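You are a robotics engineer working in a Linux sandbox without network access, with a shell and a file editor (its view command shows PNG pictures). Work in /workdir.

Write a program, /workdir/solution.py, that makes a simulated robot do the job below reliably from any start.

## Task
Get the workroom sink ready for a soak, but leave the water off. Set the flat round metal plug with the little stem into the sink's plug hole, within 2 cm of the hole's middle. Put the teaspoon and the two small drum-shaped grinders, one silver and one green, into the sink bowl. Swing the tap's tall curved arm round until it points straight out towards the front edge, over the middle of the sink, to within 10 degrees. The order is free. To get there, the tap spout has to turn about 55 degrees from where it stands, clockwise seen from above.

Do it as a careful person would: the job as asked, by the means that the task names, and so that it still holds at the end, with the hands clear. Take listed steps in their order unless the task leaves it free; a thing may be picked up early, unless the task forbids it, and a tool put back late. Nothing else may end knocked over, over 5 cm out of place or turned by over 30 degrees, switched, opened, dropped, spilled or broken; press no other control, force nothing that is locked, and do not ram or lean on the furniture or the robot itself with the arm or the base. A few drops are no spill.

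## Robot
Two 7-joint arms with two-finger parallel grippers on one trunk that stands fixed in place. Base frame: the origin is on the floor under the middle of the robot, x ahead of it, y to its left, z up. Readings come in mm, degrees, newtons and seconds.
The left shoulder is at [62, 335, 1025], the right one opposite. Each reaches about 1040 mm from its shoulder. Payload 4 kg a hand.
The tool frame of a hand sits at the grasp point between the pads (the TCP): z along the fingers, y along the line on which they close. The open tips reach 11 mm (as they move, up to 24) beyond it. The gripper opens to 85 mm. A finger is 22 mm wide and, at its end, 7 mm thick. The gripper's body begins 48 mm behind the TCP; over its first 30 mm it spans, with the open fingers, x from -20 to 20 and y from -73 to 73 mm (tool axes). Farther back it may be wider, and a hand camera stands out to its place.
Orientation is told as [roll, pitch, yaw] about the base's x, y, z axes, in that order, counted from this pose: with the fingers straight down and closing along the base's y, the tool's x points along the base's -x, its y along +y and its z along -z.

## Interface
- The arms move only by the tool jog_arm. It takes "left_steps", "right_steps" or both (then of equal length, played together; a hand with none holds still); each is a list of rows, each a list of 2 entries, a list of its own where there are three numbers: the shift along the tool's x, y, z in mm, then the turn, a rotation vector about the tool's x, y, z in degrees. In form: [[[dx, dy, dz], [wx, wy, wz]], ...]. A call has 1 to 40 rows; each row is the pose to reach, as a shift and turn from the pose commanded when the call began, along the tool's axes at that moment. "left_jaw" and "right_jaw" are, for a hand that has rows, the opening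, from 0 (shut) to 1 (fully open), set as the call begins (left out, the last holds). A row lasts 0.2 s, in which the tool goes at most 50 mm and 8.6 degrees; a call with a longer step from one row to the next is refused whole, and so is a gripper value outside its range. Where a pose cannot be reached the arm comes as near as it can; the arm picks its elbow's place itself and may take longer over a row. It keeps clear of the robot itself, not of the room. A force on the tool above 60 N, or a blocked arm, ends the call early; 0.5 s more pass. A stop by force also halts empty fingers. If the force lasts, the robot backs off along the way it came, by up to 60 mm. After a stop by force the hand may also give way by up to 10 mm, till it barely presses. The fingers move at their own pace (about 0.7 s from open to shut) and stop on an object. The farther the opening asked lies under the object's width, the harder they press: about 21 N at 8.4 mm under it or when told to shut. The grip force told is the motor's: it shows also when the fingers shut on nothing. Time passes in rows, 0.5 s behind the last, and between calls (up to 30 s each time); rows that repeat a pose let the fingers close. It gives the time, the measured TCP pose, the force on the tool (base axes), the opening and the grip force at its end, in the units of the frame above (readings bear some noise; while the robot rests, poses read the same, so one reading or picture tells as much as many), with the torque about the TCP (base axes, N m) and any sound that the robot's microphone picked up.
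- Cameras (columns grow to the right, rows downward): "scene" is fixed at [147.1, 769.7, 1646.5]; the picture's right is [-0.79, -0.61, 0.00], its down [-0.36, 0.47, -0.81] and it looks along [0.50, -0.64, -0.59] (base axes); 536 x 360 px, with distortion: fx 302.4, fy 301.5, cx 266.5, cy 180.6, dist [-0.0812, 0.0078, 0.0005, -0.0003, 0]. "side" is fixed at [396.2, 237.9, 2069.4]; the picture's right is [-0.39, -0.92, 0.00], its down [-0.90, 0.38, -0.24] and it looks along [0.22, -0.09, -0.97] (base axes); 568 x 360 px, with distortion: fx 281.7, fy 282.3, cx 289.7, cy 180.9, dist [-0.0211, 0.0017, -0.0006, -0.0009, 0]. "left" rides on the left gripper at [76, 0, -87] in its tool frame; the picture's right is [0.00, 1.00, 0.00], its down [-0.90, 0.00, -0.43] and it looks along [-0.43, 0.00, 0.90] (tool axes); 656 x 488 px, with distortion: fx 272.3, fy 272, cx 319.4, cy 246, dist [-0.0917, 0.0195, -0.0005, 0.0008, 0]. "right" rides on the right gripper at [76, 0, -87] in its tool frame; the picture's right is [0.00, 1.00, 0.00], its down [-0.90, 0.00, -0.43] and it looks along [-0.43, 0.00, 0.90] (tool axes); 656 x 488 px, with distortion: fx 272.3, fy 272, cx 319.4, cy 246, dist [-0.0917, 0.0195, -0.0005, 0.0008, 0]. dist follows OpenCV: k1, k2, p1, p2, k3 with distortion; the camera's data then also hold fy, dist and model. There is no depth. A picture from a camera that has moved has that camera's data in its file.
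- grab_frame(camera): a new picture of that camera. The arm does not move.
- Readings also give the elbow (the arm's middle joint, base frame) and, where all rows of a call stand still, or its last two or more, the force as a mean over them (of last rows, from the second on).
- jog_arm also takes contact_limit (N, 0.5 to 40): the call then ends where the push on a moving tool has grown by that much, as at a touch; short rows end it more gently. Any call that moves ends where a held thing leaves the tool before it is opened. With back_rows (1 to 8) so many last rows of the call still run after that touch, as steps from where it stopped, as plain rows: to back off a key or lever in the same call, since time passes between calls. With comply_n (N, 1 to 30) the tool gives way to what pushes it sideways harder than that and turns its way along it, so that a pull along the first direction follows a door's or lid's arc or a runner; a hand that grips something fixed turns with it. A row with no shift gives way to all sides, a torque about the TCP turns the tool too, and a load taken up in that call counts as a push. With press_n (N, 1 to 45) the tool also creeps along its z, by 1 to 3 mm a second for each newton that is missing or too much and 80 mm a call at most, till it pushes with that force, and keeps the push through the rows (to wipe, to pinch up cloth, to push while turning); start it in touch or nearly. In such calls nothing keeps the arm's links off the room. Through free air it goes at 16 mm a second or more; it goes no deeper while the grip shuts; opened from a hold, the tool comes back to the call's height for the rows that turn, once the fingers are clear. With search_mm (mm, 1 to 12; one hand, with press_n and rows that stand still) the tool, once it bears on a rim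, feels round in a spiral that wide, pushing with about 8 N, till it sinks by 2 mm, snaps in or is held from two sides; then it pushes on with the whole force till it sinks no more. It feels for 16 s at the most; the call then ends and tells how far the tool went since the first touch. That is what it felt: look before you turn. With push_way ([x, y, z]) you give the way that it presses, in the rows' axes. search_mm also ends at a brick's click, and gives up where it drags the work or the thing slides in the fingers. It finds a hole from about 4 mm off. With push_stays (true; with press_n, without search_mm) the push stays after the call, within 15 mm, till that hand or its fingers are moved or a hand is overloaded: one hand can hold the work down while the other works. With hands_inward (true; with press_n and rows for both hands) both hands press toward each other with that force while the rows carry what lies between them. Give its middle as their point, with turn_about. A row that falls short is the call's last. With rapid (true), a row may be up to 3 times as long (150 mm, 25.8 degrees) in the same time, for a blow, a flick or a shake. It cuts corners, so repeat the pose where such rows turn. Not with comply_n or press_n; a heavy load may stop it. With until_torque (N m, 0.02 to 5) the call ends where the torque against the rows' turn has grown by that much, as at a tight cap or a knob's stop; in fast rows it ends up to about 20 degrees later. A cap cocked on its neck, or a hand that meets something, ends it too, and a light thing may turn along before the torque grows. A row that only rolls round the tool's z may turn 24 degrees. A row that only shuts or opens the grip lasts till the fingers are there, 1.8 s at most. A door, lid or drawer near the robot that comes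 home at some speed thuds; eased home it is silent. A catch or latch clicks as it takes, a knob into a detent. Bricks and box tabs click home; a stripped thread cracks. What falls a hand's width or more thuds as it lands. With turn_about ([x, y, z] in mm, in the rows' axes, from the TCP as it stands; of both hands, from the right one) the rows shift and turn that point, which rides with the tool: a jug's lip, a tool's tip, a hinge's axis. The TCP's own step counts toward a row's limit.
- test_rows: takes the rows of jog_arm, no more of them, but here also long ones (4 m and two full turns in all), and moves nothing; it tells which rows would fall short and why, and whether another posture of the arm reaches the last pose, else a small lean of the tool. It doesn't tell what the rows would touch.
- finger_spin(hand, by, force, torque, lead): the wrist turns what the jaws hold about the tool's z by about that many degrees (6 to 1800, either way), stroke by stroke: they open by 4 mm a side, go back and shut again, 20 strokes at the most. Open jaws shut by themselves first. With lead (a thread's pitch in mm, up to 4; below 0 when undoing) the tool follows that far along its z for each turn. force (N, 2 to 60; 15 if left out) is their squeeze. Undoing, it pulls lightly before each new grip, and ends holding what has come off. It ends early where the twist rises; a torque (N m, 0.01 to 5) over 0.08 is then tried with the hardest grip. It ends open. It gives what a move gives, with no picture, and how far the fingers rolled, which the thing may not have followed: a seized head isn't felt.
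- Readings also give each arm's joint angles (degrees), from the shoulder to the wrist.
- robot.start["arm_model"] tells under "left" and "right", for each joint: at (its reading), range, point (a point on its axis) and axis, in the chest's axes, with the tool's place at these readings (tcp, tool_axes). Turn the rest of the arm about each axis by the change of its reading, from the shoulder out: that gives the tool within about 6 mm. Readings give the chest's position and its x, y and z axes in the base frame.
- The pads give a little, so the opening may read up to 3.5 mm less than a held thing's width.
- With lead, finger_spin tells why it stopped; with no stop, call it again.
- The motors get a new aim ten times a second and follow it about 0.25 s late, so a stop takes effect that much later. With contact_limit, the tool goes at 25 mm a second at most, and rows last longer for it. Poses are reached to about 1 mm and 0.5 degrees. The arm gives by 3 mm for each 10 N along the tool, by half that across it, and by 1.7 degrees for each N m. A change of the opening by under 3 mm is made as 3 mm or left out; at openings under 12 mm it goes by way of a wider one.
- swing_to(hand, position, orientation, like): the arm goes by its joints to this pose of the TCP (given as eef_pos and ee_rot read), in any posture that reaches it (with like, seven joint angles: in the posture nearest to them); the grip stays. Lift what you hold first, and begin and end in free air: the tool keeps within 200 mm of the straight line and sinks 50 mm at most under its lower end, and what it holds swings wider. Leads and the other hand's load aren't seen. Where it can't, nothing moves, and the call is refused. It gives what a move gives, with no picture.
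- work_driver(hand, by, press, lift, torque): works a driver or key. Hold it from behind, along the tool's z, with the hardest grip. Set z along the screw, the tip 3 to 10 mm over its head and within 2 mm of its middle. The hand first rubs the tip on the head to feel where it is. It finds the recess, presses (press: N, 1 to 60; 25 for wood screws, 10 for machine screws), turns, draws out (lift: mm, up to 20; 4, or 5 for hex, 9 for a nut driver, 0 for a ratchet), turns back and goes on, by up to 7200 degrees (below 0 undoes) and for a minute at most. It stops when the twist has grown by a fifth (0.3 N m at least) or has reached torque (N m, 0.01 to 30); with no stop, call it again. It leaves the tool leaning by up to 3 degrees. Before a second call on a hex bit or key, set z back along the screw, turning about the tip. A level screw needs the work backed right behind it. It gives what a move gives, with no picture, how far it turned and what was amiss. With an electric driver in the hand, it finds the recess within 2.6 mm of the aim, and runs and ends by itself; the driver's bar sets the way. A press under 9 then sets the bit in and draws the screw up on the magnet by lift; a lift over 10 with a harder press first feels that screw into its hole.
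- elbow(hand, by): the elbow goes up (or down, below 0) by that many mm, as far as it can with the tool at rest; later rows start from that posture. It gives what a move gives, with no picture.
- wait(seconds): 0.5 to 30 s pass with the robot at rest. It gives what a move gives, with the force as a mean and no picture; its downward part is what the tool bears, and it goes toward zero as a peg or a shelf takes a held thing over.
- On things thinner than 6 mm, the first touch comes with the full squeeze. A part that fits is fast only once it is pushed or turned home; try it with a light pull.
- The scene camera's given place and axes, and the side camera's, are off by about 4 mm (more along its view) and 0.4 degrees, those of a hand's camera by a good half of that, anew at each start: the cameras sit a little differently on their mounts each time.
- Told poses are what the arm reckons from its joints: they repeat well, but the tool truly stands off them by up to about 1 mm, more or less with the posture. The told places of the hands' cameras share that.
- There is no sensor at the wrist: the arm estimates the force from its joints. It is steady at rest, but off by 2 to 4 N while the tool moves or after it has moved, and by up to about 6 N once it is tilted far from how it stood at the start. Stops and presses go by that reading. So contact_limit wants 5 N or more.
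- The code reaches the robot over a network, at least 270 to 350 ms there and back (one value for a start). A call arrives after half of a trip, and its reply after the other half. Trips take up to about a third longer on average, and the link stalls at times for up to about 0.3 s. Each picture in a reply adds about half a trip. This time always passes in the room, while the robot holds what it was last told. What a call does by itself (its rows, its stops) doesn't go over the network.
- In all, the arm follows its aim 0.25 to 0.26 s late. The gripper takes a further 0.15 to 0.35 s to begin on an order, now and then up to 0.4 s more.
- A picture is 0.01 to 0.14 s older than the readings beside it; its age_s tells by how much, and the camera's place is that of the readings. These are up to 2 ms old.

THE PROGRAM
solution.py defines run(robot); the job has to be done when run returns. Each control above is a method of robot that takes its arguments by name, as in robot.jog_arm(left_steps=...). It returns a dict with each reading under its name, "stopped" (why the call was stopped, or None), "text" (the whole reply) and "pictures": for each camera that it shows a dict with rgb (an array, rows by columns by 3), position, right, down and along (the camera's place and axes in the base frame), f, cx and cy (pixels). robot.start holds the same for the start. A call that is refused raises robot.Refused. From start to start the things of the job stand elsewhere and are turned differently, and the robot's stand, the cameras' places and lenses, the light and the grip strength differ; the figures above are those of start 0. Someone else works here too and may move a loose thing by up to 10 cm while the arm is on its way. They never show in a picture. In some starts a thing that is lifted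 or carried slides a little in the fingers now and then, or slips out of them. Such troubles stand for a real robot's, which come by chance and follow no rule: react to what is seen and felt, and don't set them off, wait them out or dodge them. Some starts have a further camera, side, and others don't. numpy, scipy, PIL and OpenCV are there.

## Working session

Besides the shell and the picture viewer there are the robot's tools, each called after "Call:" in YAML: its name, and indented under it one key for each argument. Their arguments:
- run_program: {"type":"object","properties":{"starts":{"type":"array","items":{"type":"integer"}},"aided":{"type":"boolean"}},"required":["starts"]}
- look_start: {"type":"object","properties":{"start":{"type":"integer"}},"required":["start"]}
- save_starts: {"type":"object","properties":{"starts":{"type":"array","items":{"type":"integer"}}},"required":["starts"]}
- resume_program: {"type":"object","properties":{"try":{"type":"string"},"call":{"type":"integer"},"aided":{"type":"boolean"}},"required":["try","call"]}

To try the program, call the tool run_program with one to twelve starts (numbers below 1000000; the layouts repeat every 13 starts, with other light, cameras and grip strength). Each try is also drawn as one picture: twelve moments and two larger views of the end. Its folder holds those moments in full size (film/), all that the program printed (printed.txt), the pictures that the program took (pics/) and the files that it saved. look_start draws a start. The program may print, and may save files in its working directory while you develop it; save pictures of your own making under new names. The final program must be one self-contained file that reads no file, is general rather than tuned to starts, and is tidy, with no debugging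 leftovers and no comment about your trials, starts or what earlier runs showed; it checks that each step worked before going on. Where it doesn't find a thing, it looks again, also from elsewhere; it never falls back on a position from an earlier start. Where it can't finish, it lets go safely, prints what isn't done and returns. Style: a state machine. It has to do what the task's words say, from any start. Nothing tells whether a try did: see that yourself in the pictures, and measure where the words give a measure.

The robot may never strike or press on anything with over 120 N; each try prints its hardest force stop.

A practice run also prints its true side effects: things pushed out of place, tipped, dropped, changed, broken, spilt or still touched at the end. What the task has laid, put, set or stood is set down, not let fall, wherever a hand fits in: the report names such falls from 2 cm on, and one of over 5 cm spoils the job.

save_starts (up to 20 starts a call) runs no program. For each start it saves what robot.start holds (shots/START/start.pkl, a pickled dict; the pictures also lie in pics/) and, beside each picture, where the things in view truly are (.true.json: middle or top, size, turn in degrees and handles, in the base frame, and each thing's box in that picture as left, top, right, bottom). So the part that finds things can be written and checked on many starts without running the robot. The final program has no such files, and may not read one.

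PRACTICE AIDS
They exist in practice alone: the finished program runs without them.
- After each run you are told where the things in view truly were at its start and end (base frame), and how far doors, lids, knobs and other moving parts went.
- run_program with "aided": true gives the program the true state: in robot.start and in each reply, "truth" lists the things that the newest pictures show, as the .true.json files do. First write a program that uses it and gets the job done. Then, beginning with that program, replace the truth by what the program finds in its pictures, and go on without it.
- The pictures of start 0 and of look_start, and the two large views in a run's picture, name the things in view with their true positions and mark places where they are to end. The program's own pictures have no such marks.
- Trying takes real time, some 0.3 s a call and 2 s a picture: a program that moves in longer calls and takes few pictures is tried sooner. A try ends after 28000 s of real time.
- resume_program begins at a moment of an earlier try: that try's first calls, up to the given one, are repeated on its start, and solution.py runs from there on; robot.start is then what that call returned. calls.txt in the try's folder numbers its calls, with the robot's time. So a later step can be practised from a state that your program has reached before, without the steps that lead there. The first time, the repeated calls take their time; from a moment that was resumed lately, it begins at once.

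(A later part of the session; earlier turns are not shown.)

```bash
cd /workdir; mkdir -p dev; cat > dev/summ.py <<'E'
import json,pickle,glob,sys,os
for s in sorted(int(x) for x in os.listdir('shots')):
    d=pickle.load(open(f'shots/{s}/start.pkl','rb'))
    t=json.load(open(f'shots/{s}/pics/000_scene.true.json'))['things']
    print('==',s,list(d['pictures']),'L',d['left_eef_pos'],'R',d['right_eef_pos'],'chest',d['chest position'], d['left_ee_rot'])
    for c,p in d['pictures'].items():
        if c!='right': print('   cam',c,p['position'],p['along'],p['f'],p['rgb'].shape)
    for x in t:
        print('   ',{k:v for k,v in x.items() if k not in('box','moves','axis','tilt')})
E
python3 dev/summ.py | sed "s/'//g" | cut -c1-200 | head -175
```

```text
== 0 [scene, right, left, side] L [345.6, 149.1, 1255.6] R [351.8, -133.6, 1255.6] chest [0.2, -0.1, 1024.9] [0.0, 0.0, 0.0]
   cam scene [ 147.1  769.7 1646.5] [ 0.4957 -0.6356 -0.5919] 302.4 (360, 536, 3)
   cam left [ 269.5  149.8 1342.4] [ 0.4304 -0.001  -0.9026] 272.3 (488, 656, 3)
   cam side [ 396.2  237.9 2069.4] [ 0.22   -0.0923 -0.9711] 281.7 (360, 568, 3)
    {name: plug, centre: [633.0, 401.0, 923.0], size: [68.0, 68.0, 27.0], yaw: 149.0, foot_top_z: [910.0, 937.0], handles: [[633.0, 401.0, 932.0]]}
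    {name: kitchen sink plug hole, top: [872.0, 36.0, 740.0], size: [24.0, 24.0], yaw: -88.0}
    {name: used sticky grinder, centre: [560.0, 537.0, 931.0], size: [54.0, 54.0, 42.0], yaw: 71.0, foot_top_z: [910.0, 952.0]}
    {name: sink bowl inside, top: [842.0, 35.0, 740.0], size: [436.0, 346.0], yaw: -88.0}
    {name: used sticky grinder, centre: [921.0, -316.0, 931.0], size: [54.0, 54.0, 42.0], yaw: -172.0, foot_top_z: [910.0, 952.0]}
    {name: teaspoon, centre: [715.0, -418.0, 917.0], size: [140.0, 29.0, 14.0], yaw: 173.0, foot_top_z: [910.0, 924.0], handles: [[735.0, -420.0, 917.0]]}
    {name: tap spout, centre: [1034.0, -23.0, 1182.0], handles: [[973.0, -117.0, 1146.0]], pivot: [1077.0, 43.0, 1002.0], now: 55.0, shut_open: [0.0, 60.0]}
== 1 [scene, right, left, side] L [364.8, 92.4, 1255.6] R [306.2, -219.8, 1255.5] chest [-0.1, -0.1, 1024.7] [0.0, 0.0, 0.0]
   cam scene [ 235.3  914.5 2092.1] [ 0.3531 -0.5638 -0.7466] 396.3 (360, 536, 3)
   cam left [ 288.5   93.  1342.7] [ 4.319e-01 -1.000e-04 -9.019e-01] 272.3 (488, 656, 3)
   cam side [ 516.5   61.4 2162.9] [ 0.0918 -0.0105 -0.9957] 389.8 (360, 568, 3)
    {name: plug, centre: [915.0, 375.0, 923.0], size: [68.0, 68.0, 27.0], yaw: -45.0, foot_top_z: [910.0, 937.0], handles: [[915.0, 375.0, 932.0]]}
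    {name: kitchen sink plug hole, top: [867.0, -111.0, 740.0], size: [24.0, 24.0], yaw: -94.0}
    {name: used sticky grinder, centre: [590.0, 503.0, 931.0], size: [54.0, 54.0, 42.0], yaw: 80.0, foot_top_z: [910.0, 952.0]}
    {name: sink bowl inside, top: [837.0, -109.0, 740.0], size: [436.0, 346.0], yaw: -94.0}
    {name: used sticky grinder, centre: [621.0, -402.0, 931.0], size: [54.0, 54.0, 42.0], yaw: 56.0, foot_top_z: [910.0, 952.0]}
    {name: teaspoon, centre: [717.0, -548.0, 917.0], size: [140.0, 29.0, 14.0], yaw: -32.0, foot_top_z: [910.0, 924.0], handles: [[701.0, -538.0, 917.0]]}
    {name: tap spout, centre: [1022.0, -187.0, 1182.0], handles: [[951.0, -273.0, 1146.0]], pivot: [1071.0, -126.0, 1002.0], now: 55.0, shut_open: [0.0, 60.0]}
== 2 [scene, right, left, side] L [227.3, 299.8, 1255.2] R [373.9, -335.2, 1129.2] chest [-0.2, -0.1, 1024.7] [0.0, 0.1, 0.0]
   cam scene [-299.3  764.9 2047.3] [ 0.5167 -0.2345 -0.8234] 342.9 (360, 536, 3)
   cam left [ 150.9  300.3 1342.6] [ 4.284e-01 -2.000e-04 -9.036e-01] 272.3 (488, 656, 3)
   cam side [ -54.5  240.  2203.1] [ 0.4386  0.1408 -0.8876] 345.7 (360, 568, 3)
    {name: plug, centre: [176.0, 1037.0, 923.0], size: [68.0, 68.0, 27.0], yaw: 143.0, foot_top_z: [910.0, 937.0], handles: [[176.0, 1037.0, 932.0]]}
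    {name: kitchen sink plug hole, top: [532.0, 669.0, 740.0], size: [24.0, 24.0], yaw: -45.0}
    {name: used sticky grinder, centre: [288.0, 870.0, 931.0], size: [54.0, 54.0, 42.0], yaw: 142.0, foot_top_z: [910.0, 952.0]}
    {name: sink bowl inside, top: [510.0, 647.0, 740.0], size: [436.0, 346.0], yaw: -45.0}
    {name: used sticky grinder, centre: [832.0, 379.0, 931.0], size: [54.0, 54.0, 42.0], yaw: -31.0, foot_top_z: [910.0, 952.0]}
    {name: teaspoon, centre: [688.0, 344.0, 917.0], size: [140.0, 29.0, 14.0], yaw: -57.0, foot_top_z: [910.0, 924.0], handles: [[677.0, 360.0, 917.0]]}
    {name: tap spout, centre: [690.0, 737.0, 1182.0], handles: [[709.0, 626.0, 1146.0]], pivot: [677.0, 814.0, 1002.0], now: 55.0, shut_open: [0.0, 60.0]}
== 3 [scene, right, left, side] L [342.9, 535.3, 1255.7] R [329.6, -181.3, 1255.6] chest [0.1, -0.0, 1024.9] [0.0, 0.0, 0.0]
   cam scene [ 380.8  633.2 1924.4] [ 0.3479 -0.5545 -0.756 ] 374.0 (360, 536, 3)
   cam left [ 266.5  535.7 1342.5] [ 0.4313 -0.0012 -0.9022] 272.3 (488, 656, 3)
   cam side [ 377.2  -79.6 2122.3] [ 0.3646  0.0339 -0.9305] 473.5 (360, 568, 3)
    {name: plug, centre: [986.0, 247.0, 923.0], size: [68.0, 68.0, 27.0], yaw: -128.0, foot_top_z: [910.0, 937.0], handles: [[986.0, 247.0, 932.0]]}
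    {name: kitchen sink plug hole, top: [861.0, -81.0, 740.0], size: [24.0, 24.0], yaw: -91.0}
    {name: used sticky grinder, centre: [703.0, 318.0, 931.0], size: [54.0, 54.0, 42.0], yaw: -32.0, foot_top_z: [910.0, 952.0]}
    {name: sink bowl inside, top: [831.0, -81.0, 740.0], size: [436.0, 346.0], yaw: -91.0}
    {name: used sticky grinder, centre: [840.0, -487.0, 931.0], size: [54.0, 54.0, 42.0], yaw: 0.0, foot_top_z: [910.0, 952.0]}
    {name: teaspoon, centre: [736.0, -413.0, 917.0], size: [140.0, 29.0, 14.0], yaw: -117.0, foot_top_z: [907.0, 928.0], handles: [[745.0, -396.0, 917.0]]}
    {name: tap spout, centre: [1021.0, -146.0, 1182.0], handles: [[956.0, -237.0, 1146.0]], pivot: [1066.0, -83.0, 1002.0], now: 55.0, shut_open: [0.0, 60.0]}
== 4 [scene, right, left, side] L [363.8, 95.1, 1255.5] R [332.7, -175.3, 1255.5] chest [0.1, 0.1, 1024.7] [0.0, 0.0, -0.1]
   cam scene [ 400.2  571.9 1870.5] [ 0.3145 -0.4641 -0.8281] 268.5 (360, 536, 3)
   cam left [ 286.2   95.7 1342.1] [ 4.312e-01  6.000e-04 -9.023e-01] 272.3 (488, 656, 3)
   cam side [ 360.4 -214.1 2032.4] [ 0.2922  0.1952 -0.9362] 301.4 (360, 568, 3)
    {name: plug, centre: [883.0, 473.0, 923.0], size: [68.0, 68.0, 27.0], yaw: 76.0, foot_top_z: [910.0, 937.0], handles: [[883.0, 473.0, 932.0]]}
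    {name: kitchen sink plug hole, top: [835.0, -56.0, 740.0], size: [24.0, 24.0], yaw: -95.0}
    {name: used sticky grinder, centre: [612.0, 441.0, 931.0], size: [54.0, 54.0, 42.0], yaw: 121.0, foot_top_z: [910.0, 952.0]}
    {name: sink bowl inside, top: [805.0, -53.0, 740.0], size: [436.0, 346.0], yaw: -95.0}
    {name: used sticky grinder, centre: [735.0, -540.0, 931.0], size: [54.0, 54.0, 42.0], yaw: -20.0, foot_top_z: [910.0, 952.0]}
    {name: teaspoon, centre: [525.0, -512.0, 917.0], size: [140.0, 29.0, 14.0], yaw: -29.0, foot_top_z: [910.0, 924.0], handles: [[508.0, -502.0, 917.0]]}
    {name: tap spout, centre: [989.0, -134.0, 1182.0], handles: [[917.0, -220.0, 1146.0]], pivot: [1039.0, -75.0, 1002.0], now: 55.0, shut_open: [0.0, 60.0]}
== 5 [scene, right, left, side] L [319.2, 199.6, 1255.6] R [347.8, -143.4, 1255.0] chest [0.1, 0.1, 1024.5] [0.0, 0.0, 0.0]
   cam scene [ 582.8 -774.7 1622.8] [ 0.1038  0.7976 -0.5942] 328.3 (360, 536, 3)
   cam left [ 242.8  200.3 1342.5] [ 0.4293  0.0014 -0.9032] 272.3 (488, 656, 3)
   cam side [ 412.2  142.1 2038.8] [ 0.223  -0.0085 -0.9748] 343.8 (360, 568, 3)
    {name: plug, centre: [1034.0, 492.0, 923.0], size: [68.0, 68.0, 27.0], yaw: -151.0, foot_top_z: [910.0, 937.0], handles: [[1034.0, 492.0, 932.0]]}
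    {name: kitchen sink plug hole, top: [844.0, 119.0, 740.0], size: [24.0, 24.0], yaw: -90.0}
    {name: used sticky grinder, centre: [575.0, 433.0, 931.0], size: [54.0, 54.0, 42.0], yaw: -133.0, foot_top_z: [910.0, 952.0]}
    {name: sink bowl inside, top: [814.0, 119.0, 740.0], size: [436.0, 346.0], yaw: -90.0}
    {name: used sticky grinder, centre: [911.0, -207.0, 931.0], size: [54.0, 54.0, 42.0], yaw: -167.0, foot_top_z: [910.0, 952.0]}
    {name: teaspoon, centre: [937.0, -331.0, 917.0], size: [140.0, 29.0, 14.0], yaw: 71.0, foot_top_z: [910.0, 924.0], handles: [[931.0, -349.0, 917.0]]}
    {name: tap spout, centre: [1005.0, 56.0, 1182.0], handles: [[941.0, -36.0, 1146.0]], pivot: [1049.0, 120.0, 1002.0], now: 55.0, shut_open: [0.0, 60.0]}
== 6 [scene, right, left, side] L [330.4, 179.9, 1255.3] R [355.4, -123.3, 1255.4] chest [0.0, -0.1, 1024.8] [0.0, 0.0, 0.0]
   cam scene [ 370.7  537.4 1896.7] [ 0.266  -0.4207 -0.8673] 279.9 (360, 536, 3)
   cam left [ 254.   180.7 1342.5] [ 4.305e-01 -1.000e-04 -9.025e-01] 272.3 (488, 656, 3)
   cam side [ 351.7  -78.5 2028. ] [ 0.2934  0.1453 -0.9449] 363.9 (360, 568, 3)
    {name: plug, centre: [541.0, 342.0, 923.0], size: [68.0, 68.0, 27.0], yaw: 158.0, foot_top_z: [910.0, 937.0], handles: [[541.0, 342.0, 932.0]]}
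    {name: kitchen sink plug hole, top: [849.0, 57.0, 740.0], size: [24.0, 24.0], yaw: -88.0}
    {name: used sticky grinder, centre: [672.0, 531.0, 931.0], size: [54.0, 54.0, 42.0], yaw: -125.0, foot_top_z: [910.0, 952.0]}
    {name: sink bowl inside, top: [819.0, 56.0, 740.0], size: [436.0, 346.0], yaw: -88.0}
    {name: used sticky grinder, centre: [735.0, -404.0, 931.0], size: [54.0, 54.0, 42.0], yaw: 95.0, foot_top_z: [910.0, 952.0]}
    {name: teaspoon, centre: [548.0, -441.0, 917.0], size: [140.0, 29.0, 14.0], yaw: 73.0, foot_top_z: [910.0, 924.0], handles: [[543.0, -460.0, 917.0]]}
    {name: tap spout, centre: [1011.0, -3.0, 1182.0], handles: [[949.0, -96.0, 1146.0]], pivot: [1054.0, 62.0, 1002.0], now: 55.0, shut_open: [0.0, 60.0]}
== 7 [scene, right, left, side] L [373.3, 335.1, 1129.2] R [320.0, -330.2, 1255.7] chest [0.1, -0.0, 1024.7] [-0.1, 0.0, 0.0]
   cam scene [ -591.9 -1102.4  1829.4] [ 0.6884  0.4701 -0.5524] 446.0 (360, 536, 3)
   cam left [ 297.   335.6 1216.4] [ 0.4306 -0.0013 -0.9026] 272.3 (488, 656, 3)
   cam side [ 300.1 -181.7 2201.8] [ 0.1806 -0.2125 -0.9603] 427.3 (360, 568, 3)
    {name: plug, centre: [995.0, -242.0, 923.0], size: [68.0, 68.0, 27.0], yaw: -66.0, foot_top_z: [910.0, 937.0], handles: [[995.0, -242.0, 932.0]]}
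    {name: kitchen sink plug hole, top: [611.0, -605.0, 740.0], size: [24.0, 24.0], yaw: -139.0}
    {name: used sticky grinder, centre: [715.0, -117.0, 931.0], size: [54.0, 54.0, 42.0], yaw: 138.0, foot_top_z: [910.0, 952.0]}
    {name: sink bowl inside, top: [591.0, -583.0, 740.0], size: [436.0, 346.0], yaw: -139.0}
    {name: used sticky grinder, centre: [336.0, -936.0, 931.0], size: [54.0, 54.0, 42.0], yaw: -168.0, foot_top_z: [910.0, 952.0]}
    {name: teaspoon, centre: [141.0, -671.0, 917.0], size: [140.0, 29.0, 14.0], yaw: -3.0, foot_top_z: [910.0, 924.0], handles: [[122.0, -670.0, 917.0]]}
    {name: tap spout, centre: [669.0, -768.0, 1182.0], handles: [[557.0, -780.0, 1146.0]], pivot: [746.0, -759.0, 1002.0], now: 55.0, shut_open: [0.0, 60.0]}
== 8 [scene, right, left, side] L [225.8, 300.5, 1255.3] R [373.5, -335.9, 1129.3] chest [-0.1, 0.1, 1025.0] [0.1, 0.0, 0.0]
   cam scene [-524.4  777.5 2224.9] [ 0.5881 -0.2672 -0.7633] 446.0 (360, 536, 3)
   cam left [ 149.4  301.1 1342.5] [ 0.43    0.0025 -0.9029] 272.3 (488, 656, 3)
   cam side [ 456.1   10.6 2181.7] [ 0.0017  0.4493 -0.8934] 450.1 (360, 568, 3)
    {name: plug, centre: [277.0, 919.0, 923.0], size: [68.0, 68.0, 27.0], yaw: -17.0, foot_top_z: [910.0, 937.0], handles: [[277.0, 919.0, 932.0]]}
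    {name: kitchen sink plug hole, top: [659.0, 633.0, 740.0], size: [24.0, 24.0], yaw: -47.0}
    {name: used sticky grinder, centre: [174.0, 763.0, 931.0], size: [54.0, 54.0, 42.0], yaw: -6.0, foot_top_z: [910.0, 952.0]}
    {name: sink bowl inside, top: [637.0, 613.0, 740.0], size: [436.0, 346.0], yaw: -47.0}
    {name: used sticky grinder, centre: [870.0, 410.0, 931.0], size: [54.0, 54.0, 42.0], yaw: 136.0, foot_top_z: [910.0, 952.0]}
    {name: teaspoon, centre: [783.0, 279.0, 917.0], size: [140.0, 29.0, 14.0], yaw: 33.0, foot_top_z: [910.0, 924.0], handles: [[767.0, 268.0, 917.0]]}
    {name: tap spout, centre: [819.0, 697.0, 1182.0], handles: [[835.0, 586.0, 1146.0]], pivot: [808.0, 774.0, 1002.0], now: 55.0, shut_open: [0.0, 60.0]}
== 9 [scene, right, left, side] L [349.8, 138.0, 1255.5] R [360.2, -108.9, 1255.4] chest [-0.1, 0.0, 1024.7] [0.0, 0.0, 0.0]
   cam scene [ 778.2 -739.3 1681.5] [-0.0972  0.7039 -0.7036] 288.8 (360, 536, 3)
   cam left [ 273.4  138.7 1342.6] [ 4.308e-01 -7.000e-04 -9.024e-01] 272.3 (488, 656, 3)
   cam side [ 371.2  116.8 2022.6] [ 0.2622 -0.053  -0.9636] 314.1 (360, 568, 3)
    {name: plug, centre: [752.0, 562.0, 923.0], size: [68.0, 68.0, 27.0], yaw: -151.0, foot_top_z: [910.0, 937.0], handles: [[752.0, 562.0, 932.0]]}
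    {name: kitchen sink plug hole, top: [879.0, 116.0, 740.0], size: [24.0, 24.0], yaw: -83.0}
    {name: used sticky grinder, centre: [548.0, 389.0, 931.0], size: [54.0, 54.0, 42.0], yaw: 72.0, foot_top_z: [910.0, 952.0]}
    {name: sink bowl inside, top: [849.0, 113.0, 740.0], size: [436.0, 346.0], yaw: -83.0}
    {name: used sticky grinder, centre: [791.0, -440.0, 931.0], size: [54.0, 54.0, 42.0], yaw: 78.0, foot_top_z: [910.0, 952.0]}
    {name: teaspoon, centre: [643.0, -392.0, 917.0], size: [140.0, 29.0, 14.0], yaw: -56.0, foot_top_z: [910.0, 924.0], handles: [[632.0, -376.0, 917.0]]}
    {name: tap spout, centre: [1046.0, 71.0, 1182.0], handles: [[992.0, -27.0, 1146.0]], pivot: [1083.0, 140.0, 1002.0], now: 55.0, shut_open: [0.0, 60.0]}
== 10 [scene, right, left, side] L [317.5, 567.4, 1255.7] R [337.3, -166.4, 1279.5] chest [0.1, -0.0, 1024.8] [0.0, 0.0, -0.1]
   cam scene [ 420.3 -484.1 1906.9] [ 0.2637  0.4581 -0.8489] 315.7 (360, 536, 3)
   cam left [ 240.9  567.9 1342.6] [ 4.312e-01 -6.000e-04 -9.022e-01] 272.3 (488, 656, 3)
   cam side [ 357.2   90.1 2077. ] [ 0.2915 -0.0562 -0.9549] 364.8 (360, 568, 3)
    {name: plug, centre: [945.0, 346.0, 923.0], size: [68.0, 68.0, 27.0], yaw: 104.0, foot_top_z: [910.0, 937.0], handles: [[945.0, 346.0, 932.0]]}
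    {name: kitchen sink plug hole, top: [830.0, 35.0, 740.0], size: [24.0, 24.0], yaw: -87.0}
    {name: used sticky grinder, centre: [599.0, 345.0, 931.0], size: [54.0, 54.0, 42.0], yaw: -33.0, foot_top_z: [910.0, 952.0]}
    {name: sink bowl inside, top: [800.0, 34.0, 740.0], size: [436.0, 346.0], yaw: -87.0}
    {name: used sticky grinder, centre: [936.0, -324.0, 931.0], size: [54.0, 54.0, 42.0], yaw: 75.0, foot_top_z: [910.0, 952.0]}
    {name: teaspoon, centre: [576.0, -360.0, 917.0], size: [140.0, 29.0, 14.0], yaw: 4.0, foot_top_z: [910.0, 924.0], handles: [[556.0, -362.0, 917.0]]}
    {name: tap spout, centre: [993.0, -21.0, 1182.0], handles: [[934.0, -115.0, 1146.0]], pivot: [1035.0, 45.0, 1002.0], now: 55.0, shut_open: [0.0, 60.0]}
    {name: granite mortar, centre: [635.0, 626.0, 946.0], size: [128.0, 122.0, 71.0], yaw: 93.0, foot_top_z: [910.0, 981.0]}
== 11 [scene, right, left, side] L [373.5, 335.6, 1129.3] R [271.2, -261.1, 1255.5] chest [-0.1, 0.1, 1024.9] [0.0, 0.0, 0.0]
   cam scene [  39.4 -696.  1873.8] [ 0.4753  0.4412 -0.7613] 315.7 (360, 536, 3)
   cam left [ 297.1  336.1 1216.4] [ 4.311e-01 -4.000e-04 -9.024e-01] 272.3 (488, 656, 3)
   cam side [ 361.7 -138.9 2123.1] [ 0.2576 -0.0672 -0.9639] 416.5 (360, 568, 3)
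    {name: plug, centre: [1001.0, 167.0, 923.0], size: [68.0, 68.0, 27.0], yaw: -49.0, foot_top_z: [910.0, 937.0], handles: [[1001.0, 167.0, 932.0]]}
    {name: kitchen sink plug hole, top: [825.0, -210.0, 740.0], size: [24.0, 24.0], yaw: -97.0}
    {name: used sticky grinder, centre: [652.0, 139.0, 931.0], size: [54.0, 54.0, 42.0], yaw: -171.0, foot_top_z: [910.0, 952.0]}
    {name: sink bowl inside, top: [796.0, -206.0, 740.0], size: [436.0, 346.0], yaw: -97.0}
    {name: used sticky grinder, centre: [668.0, -545.0, 931.0], size: [54.0, 54.0, 42.0], yaw: -128.0, foot_top_z: [910.0, 952.0]}
    {name: teaspoon, centre: [514.0, -725.0, 917.0], size: [140.0, 29.0, 14.0], yaw: 74.0, foot_top_z: [910.0, 924.0], handles: [[509.0, -744.0, 917.0]]}
    {name: tap spout, centre: [977.0, -292.0, 1182.0], handles: [[903.0, -376.0, 1146.0]], pivot: [1029.0, -234.0, 1002.0], now: 55.0, shut_open: [0.0, 60.0]}
    {name: granite mortar, centre: [731.0, 405.0, 946.0], size: [128.0, 122.0, 71.0], yaw: 83.0, foot_top_z: [910.0, 981.0]}
== 12 [scene, right, left, side] L [270.2, 610.2, 1255.6] R [364.6, -92.4, 1255.2] chest [0.0, 0.1, 1024.8] [0.0, 0.0, 0.0]
   cam scene [ 244.2  757.7 1843.8] [ 0.4105 -0.4797 -0.7755] 301.7 (360, 536, 3)
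   cam left [ 193.8  610.7 1342.6] [ 4.296e-01  1.000e-04 -9.030e-01] 272.3 (488, 656, 3)
   cam side [ 316.3   99.1 2080.6] [ 0.3496  0.0492 -0.9356] 383.0 (360, 568, 3)
    {name: plug, centre: [916.0, 493.0, 923.0], size: [68.0, 68.0, 27.0], yaw: 148.0, foot_top_z: [910.0, 937.0], handles: [[916.0, 493.0, 932.0]]}
    {name: kitchen sink plug hole, top: [809.0, 189.0, 740.0], size: [24.0, 24.0], yaw: -93.0}
    {name: used sticky grinder, centre: [553.0, 637.0, 931.0], size: [54.0, 54.0, 42.0], yaw: -128.0, foot_top_z: [910.0, 952.0]}
    {name: sink bowl inside, top: [779.0, 190.0, 740.0], size: [436.0, 346.0], yaw: -93.0}
    {name: used sticky grinder, centre: [818.0, -341.0, 931.0], size: [54.0, 54.0, 42.0], yaw: -17.0, foot_top_z: [910.0, 952.0]}
    {name: teaspoon, centre: [654.0, -228.0, 917.0], size: [140.0, 29.0, 14.0], yaw: -22.0, foot_top_z: [910.0, 924.0], handles: [[636.0, -221.0, 917.0]]}
    {name: tap spout, centre: [965.0, 116.0, 1182.0], handles: [[896.0, 28.0, 1146.0]], pivot: [1013.0, 177.0, 1002.0], now: 55.0, shut_open: [0.0, 60.0]}
== 13 [scene, right, left, side] L [326.6, 186.0, 1280.8] R [353.7, -127.8, 1254.8] chest [0.1, 0.1, 1024.8] [0.0, 0.0, -0.1]
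   cam scene [ 281.1  796.  1716.9] [ 0.3667 -0.6325 -0.6823] 302.5 (360, 536, 3)
   cam left [ 250.3  186.6 1367.9] [ 0.4306 -0.0029 -0.9026] 272.3 (488, 656, 3)
   cam side [ 551.   -99.6 2101.6] [ 0.0848  0.1704 -0.9817] 329.2 (360, 568, 3)
    {name: plug, centre: [633.0, 401.0, 923.0], size: [68.0, 68.0, 27.0], yaw: 149.0, foot_top_z: [910.0, 937.0], handles: [[633.0, 401.0, 932.0]]}
    {name: kitchen sink plug hole, top: [872.0, 36.0, 740.0], size: [24.0, 24.0], yaw: -88.0}
    {name: used sticky grinder, centre: [560.0, 537.0, 931.0], size: [54.0, 54.0, 42.0], yaw: 71.0, foot_top_z: [910.0, 952.0]}
    {name: sink bowl inside, top: [842.0, 35.0, 740.0], size: [436.0, 346.0], yaw: -88.0}
    {name: used sticky grinder, centre: [921.0, -316.0, 931.0], size: [54.0, 54.0, 42.0], yaw: -172.0, foot_top_z: [910.0, 952.0]}
    {name: teaspoon, centre: [715.0, -418.0, 917.0], size: [140.0, 29.0, 14.0], yaw: 173.0, foot_top_z: [910.0, 924.0], handles: [[735.0, -420.0, 917.0]]}
    {name: tap spout, centre: [1034.0, -23.0, 1182.0], handles: [[973.0, -117.0, 1146.0]], pivot: [1077.0, 43.0, 1002.0], now: 55.0, shut_open: [0.0, 60.0]}
== 14 [scene, right, left, side] L [342.2, 537.2, 1255.4] R [316.9, -202.6, 1255.3] chest [-0.1, -0.1, 1024.8] [0.0, 0.0, 0.0]
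   cam scene [ 247.4  744.7 1773.6] [ 0.3852 -0.6105 -0.692 ] 307.0 (360, 536, 3)
   cam left [ 265.8  537.6 1342.5] [ 4.301e-01  2.000e-04 -9.028e-01] 272.3 (488, 656, 3)
   cam side [ 489.2  128.5 2171.7] [ 0.0574 -0.0756 -0.9955] 248.5 (360, 568, 3)
    {name: plug, centre: [915.0, 375.0, 923.0], size: [68.0, 68.0, 27.0], yaw: -45.0, foot_top_z: [910.0, 937.0], handles: [[915.0, 375.0, 932.0]]}
    {name: kitchen sink plug hole, top: [867.0, -111.0, 740.0], size: [24.0, 24.0], yaw: -94.0}
    {name: used sticky grinder, centre: [590.0, 503.0, 931.0], size: [54.0, 54.0, 42.0], yaw: 80.0, foot_top_z: [910.0, 952.0]}
    {name: sink bowl inside, top: [837.0, -109.0, 740.0], size: [436.0, 346.0], yaw: -94.0}
    {name: used sticky grinder, centre: [621.0, -402.0, 931.0], size: [54.0, 54.0, 42.0], yaw: 56.0, foot_top_z: [910.0, 952.0]}
    {name: teaspoon, centre: [717.0, -548.0, 917.0], size: [140.0, 29.0, 14.0], yaw: -32.0, foot_top_z: [910.0, 924.0], handles: [[701.0, -538.0, 917.0]]}
    {name: tap spout, centre: [1022.0, -187.0, 1182.0], handles: [[951.0, -273.0, 1146.0]], pivot: [1071.0, -126.0, 1002.0], now: 55.0, shut_open: [0.0, 60.0]}
== 15 [scene, right, left, side] L [222.5, 302.8, 1255.6] R [373.6, -335.6, 1129.2] chest [0.0, 0.0, 1025.0] [-0.1, -0.1, -0.2]
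   cam scene [-279.8  793.8 2048.7] [ 0.495  -0.2532 -0.8312] 334.4 (360, 536, 3)
   cam left [ 145.9  303.9 1342.4] [ 0.4311 -0.0023 -0.9023] 272.3 (488, 656, 3)
   cam side [ 442.3  -36.5 2178.7] [ 0.0255  0.5116 -0.8588] 439.6 (360, 568, 3)
    {name: plug, centre: [176.0, 1037.0, 923.0], size: [68.0, 68.0, 27.0], yaw: 143.0, foot_top_z: [910.0, 937.0], handles: [[176.0, 1037.0, 932.0]]}
    {name: kitchen sink plug hole, top: [532.0, 669.0, 740.0], size: [24.0, 24.0], yaw: -45.0}
    {name: used sticky grinder, centre: [288.0, 870.0, 931.0], size: [54.0, 54.0, 42.0], yaw: 142.0, foot_top_z: [910.0, 952.0]}
    {name: sink bowl inside, top: [510.0, 647.0, 740.0], size: [436.0, 346.0], yaw: -45.0}
```

```bash
cd /workdir; cat > dev/mont.py <<'E'
import cv2,sys,numpy as np
def mont(ims,cols,size=None,labels=None):
    if size is None: size=(max(i.shape[1] for i in ims),max(i.shape[0] for i in ims))
    out=[]
    for k,i in enumerate(ims):
        s=min(size[0]/i.shape[1],size[1]/i.shape[0])
        j=cv2.resize(i,None,fx=s,fy=s,interpolation=cv2.INTER_AREA if s<1 else cv2.INTER_CUBIC)[:size[1],:size[0]]
        if j.ndim==2: j=cv2.cvtColor(j,cv2.COLOR_GRAY2BGR)
        c=np.zeros((size[1],size[0],3),np.uint8); c[:j.shape[0],:j.shape[1]]=j
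        if labels: cv2.putText(c,str(labels[k]),(4,16),0,0.55,(0,255,255),2)
        out.append(c)
    while len(out)%cols: out.append(np.zeros_like(out[0]))
    return np.vstack([np.hstack(out[i:i+cols]) for i in range(0,len(out),cols)])
if __name__=='__main__':
    fs=sys.argv[4:]
    w,h=map(int,sys.argv[3].split('x'))
    cv2.imwrite(sys.argv[1],mont([cv2.imread(f) for f in fs],int(sys.argv[2]),(w,h),[f.replace('/pics','')[-28:] for f in fs]))
E
python3 dev/mont.py /tmp/m1.png 3 600x380 shots/{0,1,2,3,4,5,6,7,8,9,10,11}/pics/000_scene.png; python3 dev/mont.py /tmp/m2.png 3 600x380 shots/{0,1,2,3,4,5,6,7,8,9,10,11}/pics/000_side.png
```

```text
(no output)
```

View /tmp/m1.png

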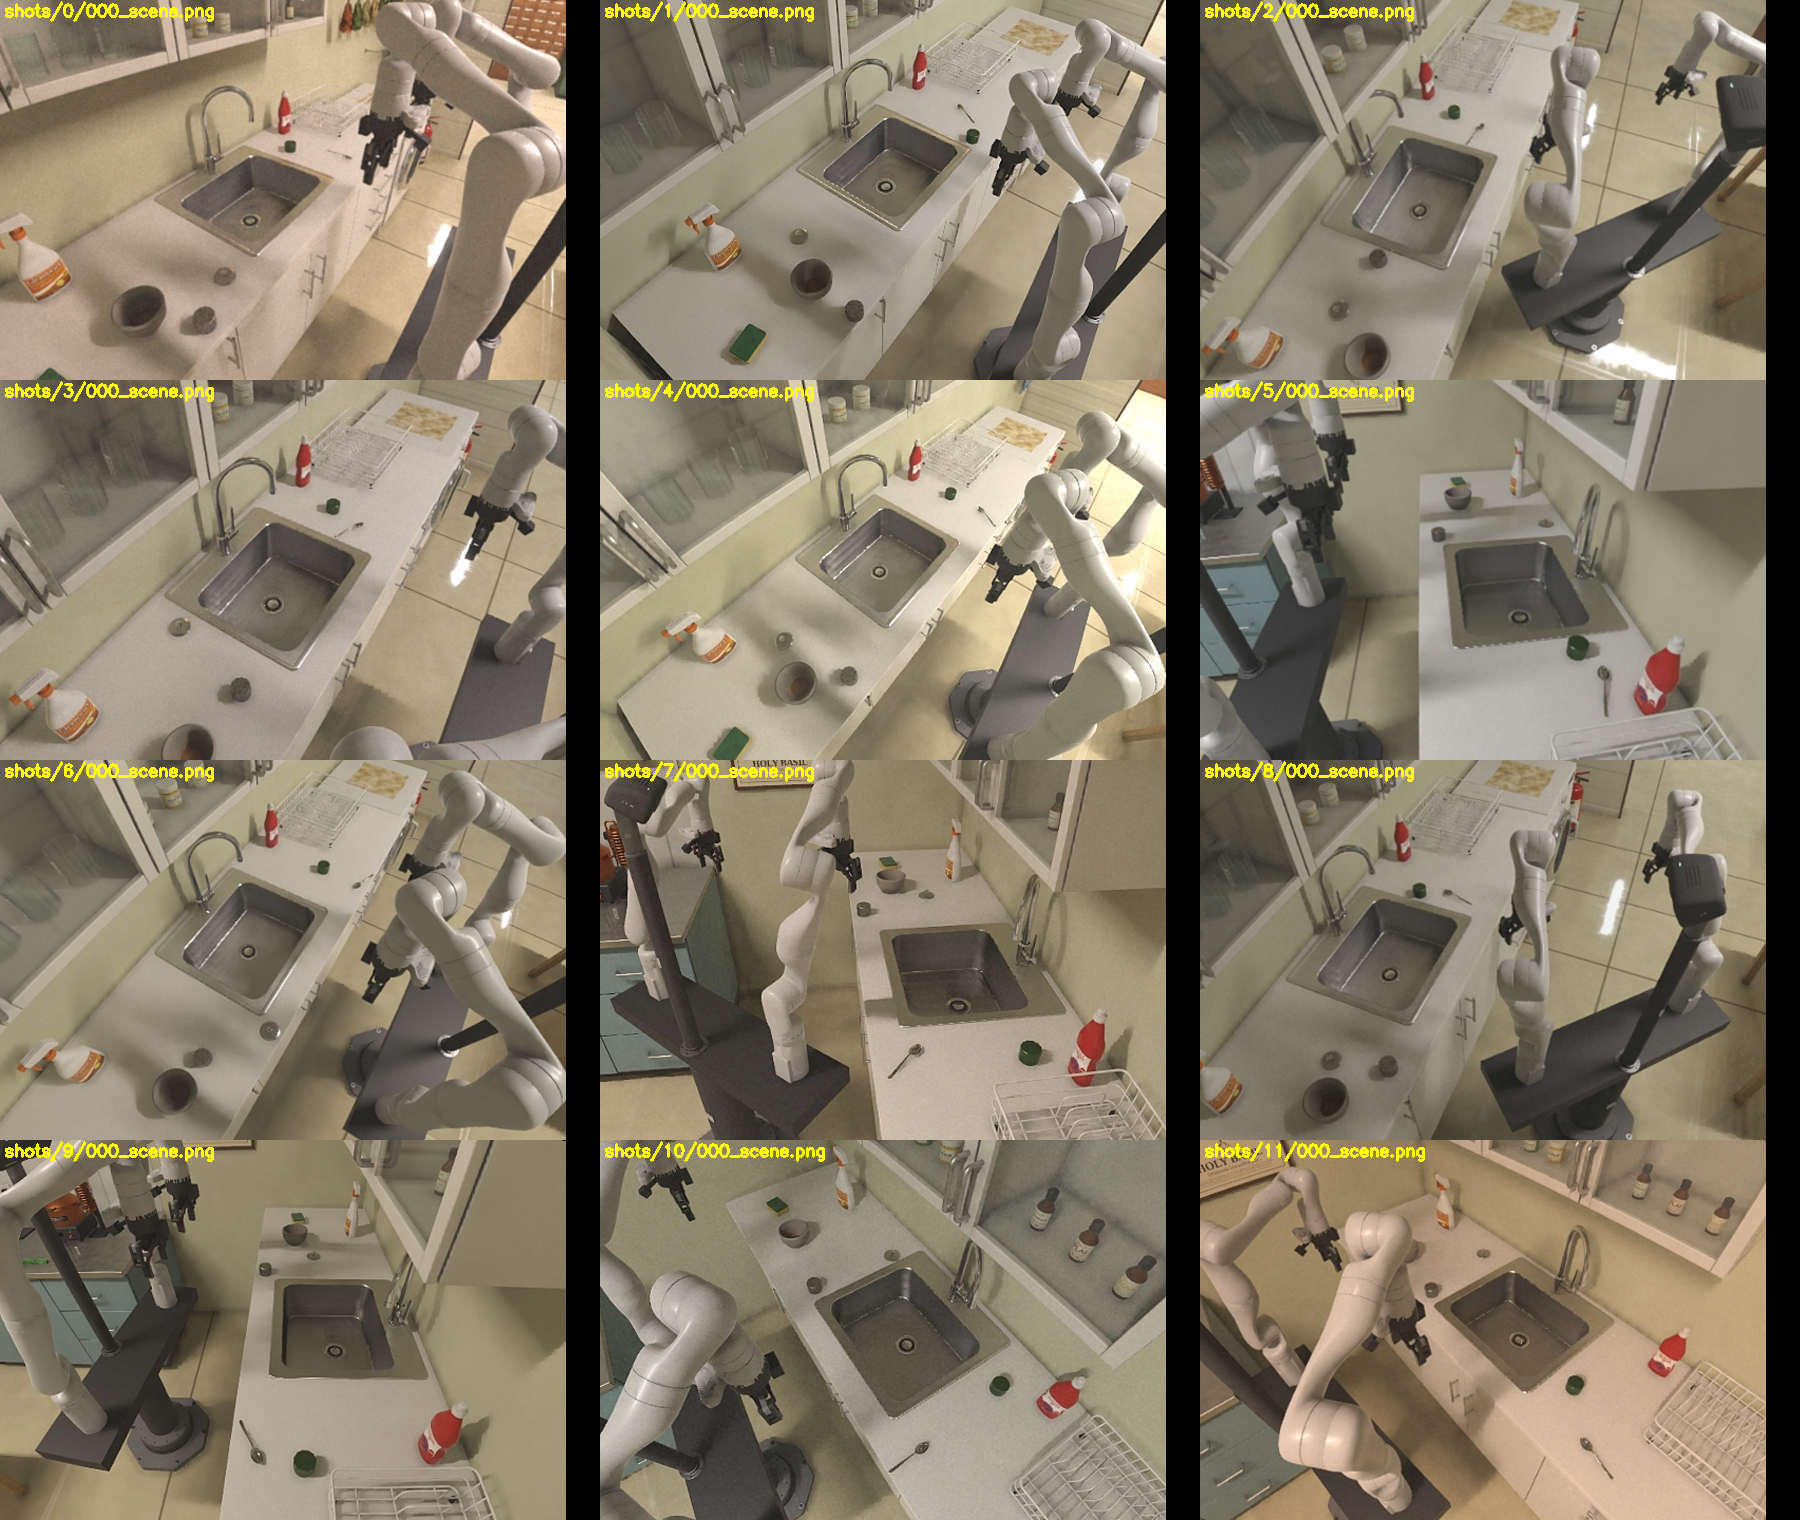

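View /tmp/m2.png

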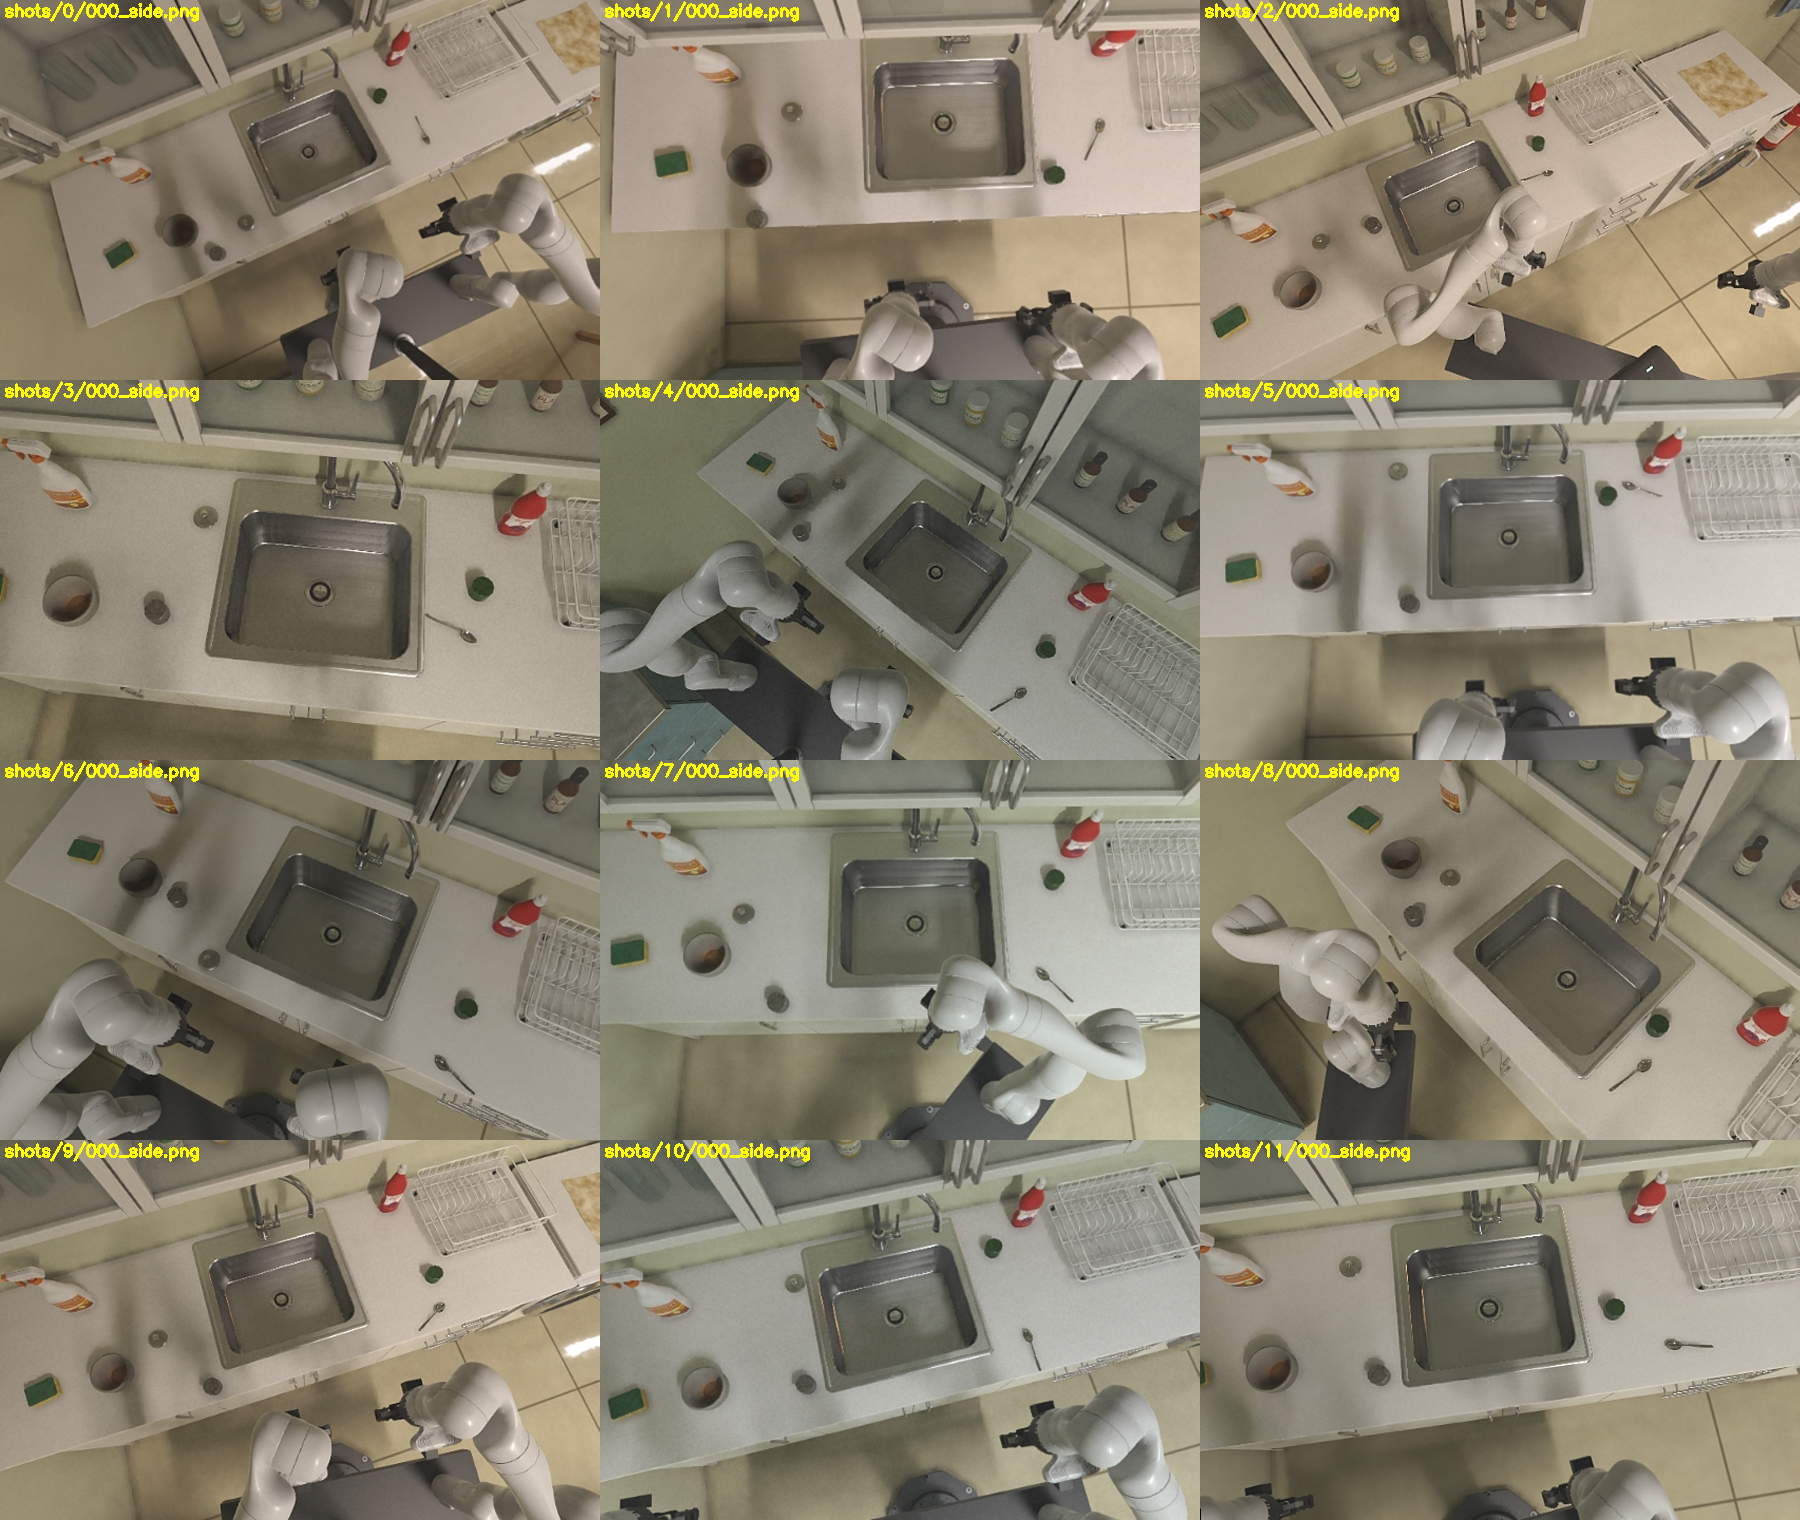

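```bash
cd /workdir; cat > dev/common.py <<'E'
import json,pickle,os,numpy as np,cv2
def load(s):
    d=pickle.load(open(f'/workdir/shots/{s}/start.pkl','rb'))
    return d
def truth(s):
    t=json.load(open(f'/workdir/shots/{s}/pics/000_scene.true.json'))['things']
    return parse(t)
def parse(t):
    o={}
    g=[x for x in t if 'grinder' in x['name']]
    for x in t:
        n=x['name']
        if n=='plug':o['plug']=x
        elif 'hole' in n:o['hole']=x
        elif 'bowl' in n:o['bowl']=x
        elif n=='teaspoon':o['spoon']=x
        elif 'spout' in n:o['tap']=x
        elif 'mortar' in n:o['mortar']=x
    if len(g)==2: o['silver'],o['green']=g
    return o
def frame(T):
    h=np.array(T['hole']['top'][:2]);p=np.array(T['tap']['pivot'][:2]);b=np.array(T['bowl']['top'][:2])
    d=p-b; a=np.arctan2(d[1],d[0])
    return b,a
def starts(): return sorted(int(x) for x in os.listdir('/workdir/shots'))
E
cat > dev/tab.py <<'E'
from common import *
for s in range(13):
    T=truth(s); b,a=frame(T)
    R=np.array([[np.cos(a),np.sin(a)],[-np.sin(a),np.cos(a)]])
    f=lambda p:(R@(np.array(p[:2])-b)).round().astype(int).tolist()
    print(s,'yaw %.1f (%d)'%(np.degrees(a),T['bowl']['yaw']+90),'base',f([0,0]),'L',f([62,335]),'R',f([62,-335]),'hole',f(T['hole']['top']),'piv',f(T['tap']['pivot']),'tip',f(T['tap']['handles'][0]))
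    out=[]
    for k in ['plug','silver','green','spoon','hole','tap']:
        p=T[k].get('centre',T[k].get('top'))
        if k=='tap':p=T[k]['handles'][0]
        out.append(f"{k}{f(p)} L{np.hypot(p[0]-62,p[1]-335):.0f} R{np.hypot(p[0]-62,p[1]+335):.0f}")
    print('     ',' | '.join(out), 'spoonyaw',round(T['spoon']['yaw']-np.degrees(a)), T['spoon']['tilt'], T['spoon']['foot_top_z'])
E
cd dev; python3 tab.py
```

```text
0 yaw 1.9 (2) base [-843, -6] L [-769, 326] R [-792, -343] hole [30, 0] piv [235, 0] tip [126, -156]
      plug[-196, 373] L575 R932 | silver[-265, 511] L537 R1004 | green[67, -353] L1078 R859 | spoon[-142, -448] L997 R658 | hole[30, 0] L863 R891 | tap[126, -156] L1017 R937 spoonyaw 171 0 [910.0, 924.0]
1 yaw -4.2 (-4) base [-843, 48] L [-805, 387] R [-757, -282] hole [30, 0] piv [235, 0] tip [126, -155]
      plug[43, 488] L854 R1110 | silver[-291, 592] L554 R990 | green[-194, -308] L925 R563 | spoon[-88, -447] L1099 R689 | hole[30, 0] L920 R836 | tap[126, -155] L1077 R891 spoonyaw -28 0 [910.0, 924.0]
2 yaw 45.0 (45) base [-818, -97] L [-537, 96] R [-1011, -378] hole [31, 0] piv [236, 0] tip [126, -156]
      plug[40, 512] L711 R1377 | silver[1, 315] L581 R1226 | green[38, -417] L771 R1050 | spoon[-88, -340] L626 R924 | hole[31, 0] L577 R1109 | tap[126, -156] L709 R1159 spoonyaw -102 0 [910.0, 924.0]
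3 yaw -0.5 (-1) base [-832, 74] L [-773, 409] R [-767, -261] hole [30, 0] piv [235, 0] tip [126, -155]
      plug[152, 329] L928 R1092 | silver[-131, 398] L641 R915 | green[12, -406] L1132 R793 | spoon[-92, -333] L1007 R678 | hole[30, 0] L901 R838 | tap[126, -155] L1061 R899 spoonyaw -117 13 [907.0, 928.0]
4 yaw -5.4 (-5) base [-806, -23] L [-776, 317] R [-713, -350] hole [30, 0] piv [235, 0] tip [127, -156]
      plug[28, 531] L833 R1152 | silver[-238, 474] L560 R951 | green[-24, -491] L1104 R704 | spoon[-236, -483] L965 R496 | hole[30, 0] L866 R822 | tap[127, -156] L1019 R863 spoonyaw -24 0 [910.0, 924.0]
5 yaw 0.2 (0) base [-814, -116] L [-751, 219] R [-754, -451] hole [30, 0] piv [235, 0] tip [126, -156]
      plug[222, 372] L985 R1276 | silver[-238, 315] L522 R924 | green[96, -326] L1007 R859 | spoon[121, -451] L1100 R875 | hole[30, 0] L811 R904 | tap[126, -156] L954 R928 spoonyaw 71 0 [910.0, 924.0]
6 yaw 1.5 (2) base [-820, -35] L [-750, 298] R [-767, -372] hole [30, 0] piv [235, 0] tip [126, -155]
      plug[-271, 293] L479 R829 | silver[-135, 479] L641 R1059 | green[-96, -458] L1000 R677 | spoon[-284, -490] L916 R497 | hole[30, 0] L835 R879 | tap[126, -155] L986 R919 spoonyaw 72 0 [910.0, 924.0]
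7 yaw -48.6 (-49) base [-828, -58] L [-1039, 210] R [-536, -233] hole [30, 0] piv [235, 0] tip [125, -156]
      plug[11, 529] L1097 R938 | silver[-268, 401] L794 R688 | green[96, -425] L1300 R661 | spoon[-231, -396] L1009 R345 | hole[30, 0] L1089 R612 | tap[125, -156] L1220 R666 spoonyaw 46 0 [910.0, 924.0]
8 yaw 43.3 (43) base [-884, -10] L [-609, 192] R [-1068, -296] hole [30, -1] piv [235, 0] tip [126, -155]
      plug[-52, 470] L622 R1272 | silver[-234, 427] L442 R1104 | green[30, -308] L811 R1099 | spoon[-123, -343] L723 R947 | hole[30, -1] L667 R1137 | tap[126, -155] L813 R1202 spoonyaw -10 0 [910.0, 924.0]
9 yaw 6.6 (7) base [-856, -15] L [-756, 311] R [-833, -355] hole [30, 0] piv [236, 0] tip [126, -155]
      plug[-45, 457] L726 R1132 | silver[-267, 309] L489 R872 | green[-121, -543] L1064 R737 | spoon[-263, -478] L931 R584 | hole[30, 0] L846 R933 | tap[126, -155] L998 R980 spoonyaw -63 0 [910.0, 924.0]
10 yaw 2.7 (3) base [-801, 3] L [-723, 335] R [-754, -334] hole [30, 0] piv [235, 0] tip [127, -155]
      plug[159, 305] L883 R1115 | silver[-186, 320] L537 R866 | green[119, -364] L1095 R874 | spoon[-242, -383] L864 R515 | hole[30, 0] L825 R852 | tap[127, -155] L981 R899 spoonyaw 1 0 [910.0, 924.0]
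11 yaw -6.9 (-7) base [-815, 110] L [-793, 450] R [-713, -216] hole [29, -1] piv [235, 0] tip [127, -156]
      plug[159, 395] L954 R1065 | silver[-184, 325] L622 R757 | green[-87, -352] L1068 R641 | spoon[-218, -549] L1152 R597 | hole[29, -1] L938 R773 | tap[127, -156] L1101 R842 spoonyaw 81 0 [910.0, 924.0]
12 yaw -3.2 (-3) base [-767, -233] L [-724, 105] R [-687, -564] hole [30, 1] piv [234, 0] tip [126, -155]
      plug[120, 310] L868 R1189 | silver[-250, 434] L576 R1089 | green[68, -528] L1014 R756 | spoon[-102, -424] L817 R602 | hole[30, 1] L761 R912 | tap[126, -155] L889 R910 spoonyaw -19 0 [910.0, 924.0]
```

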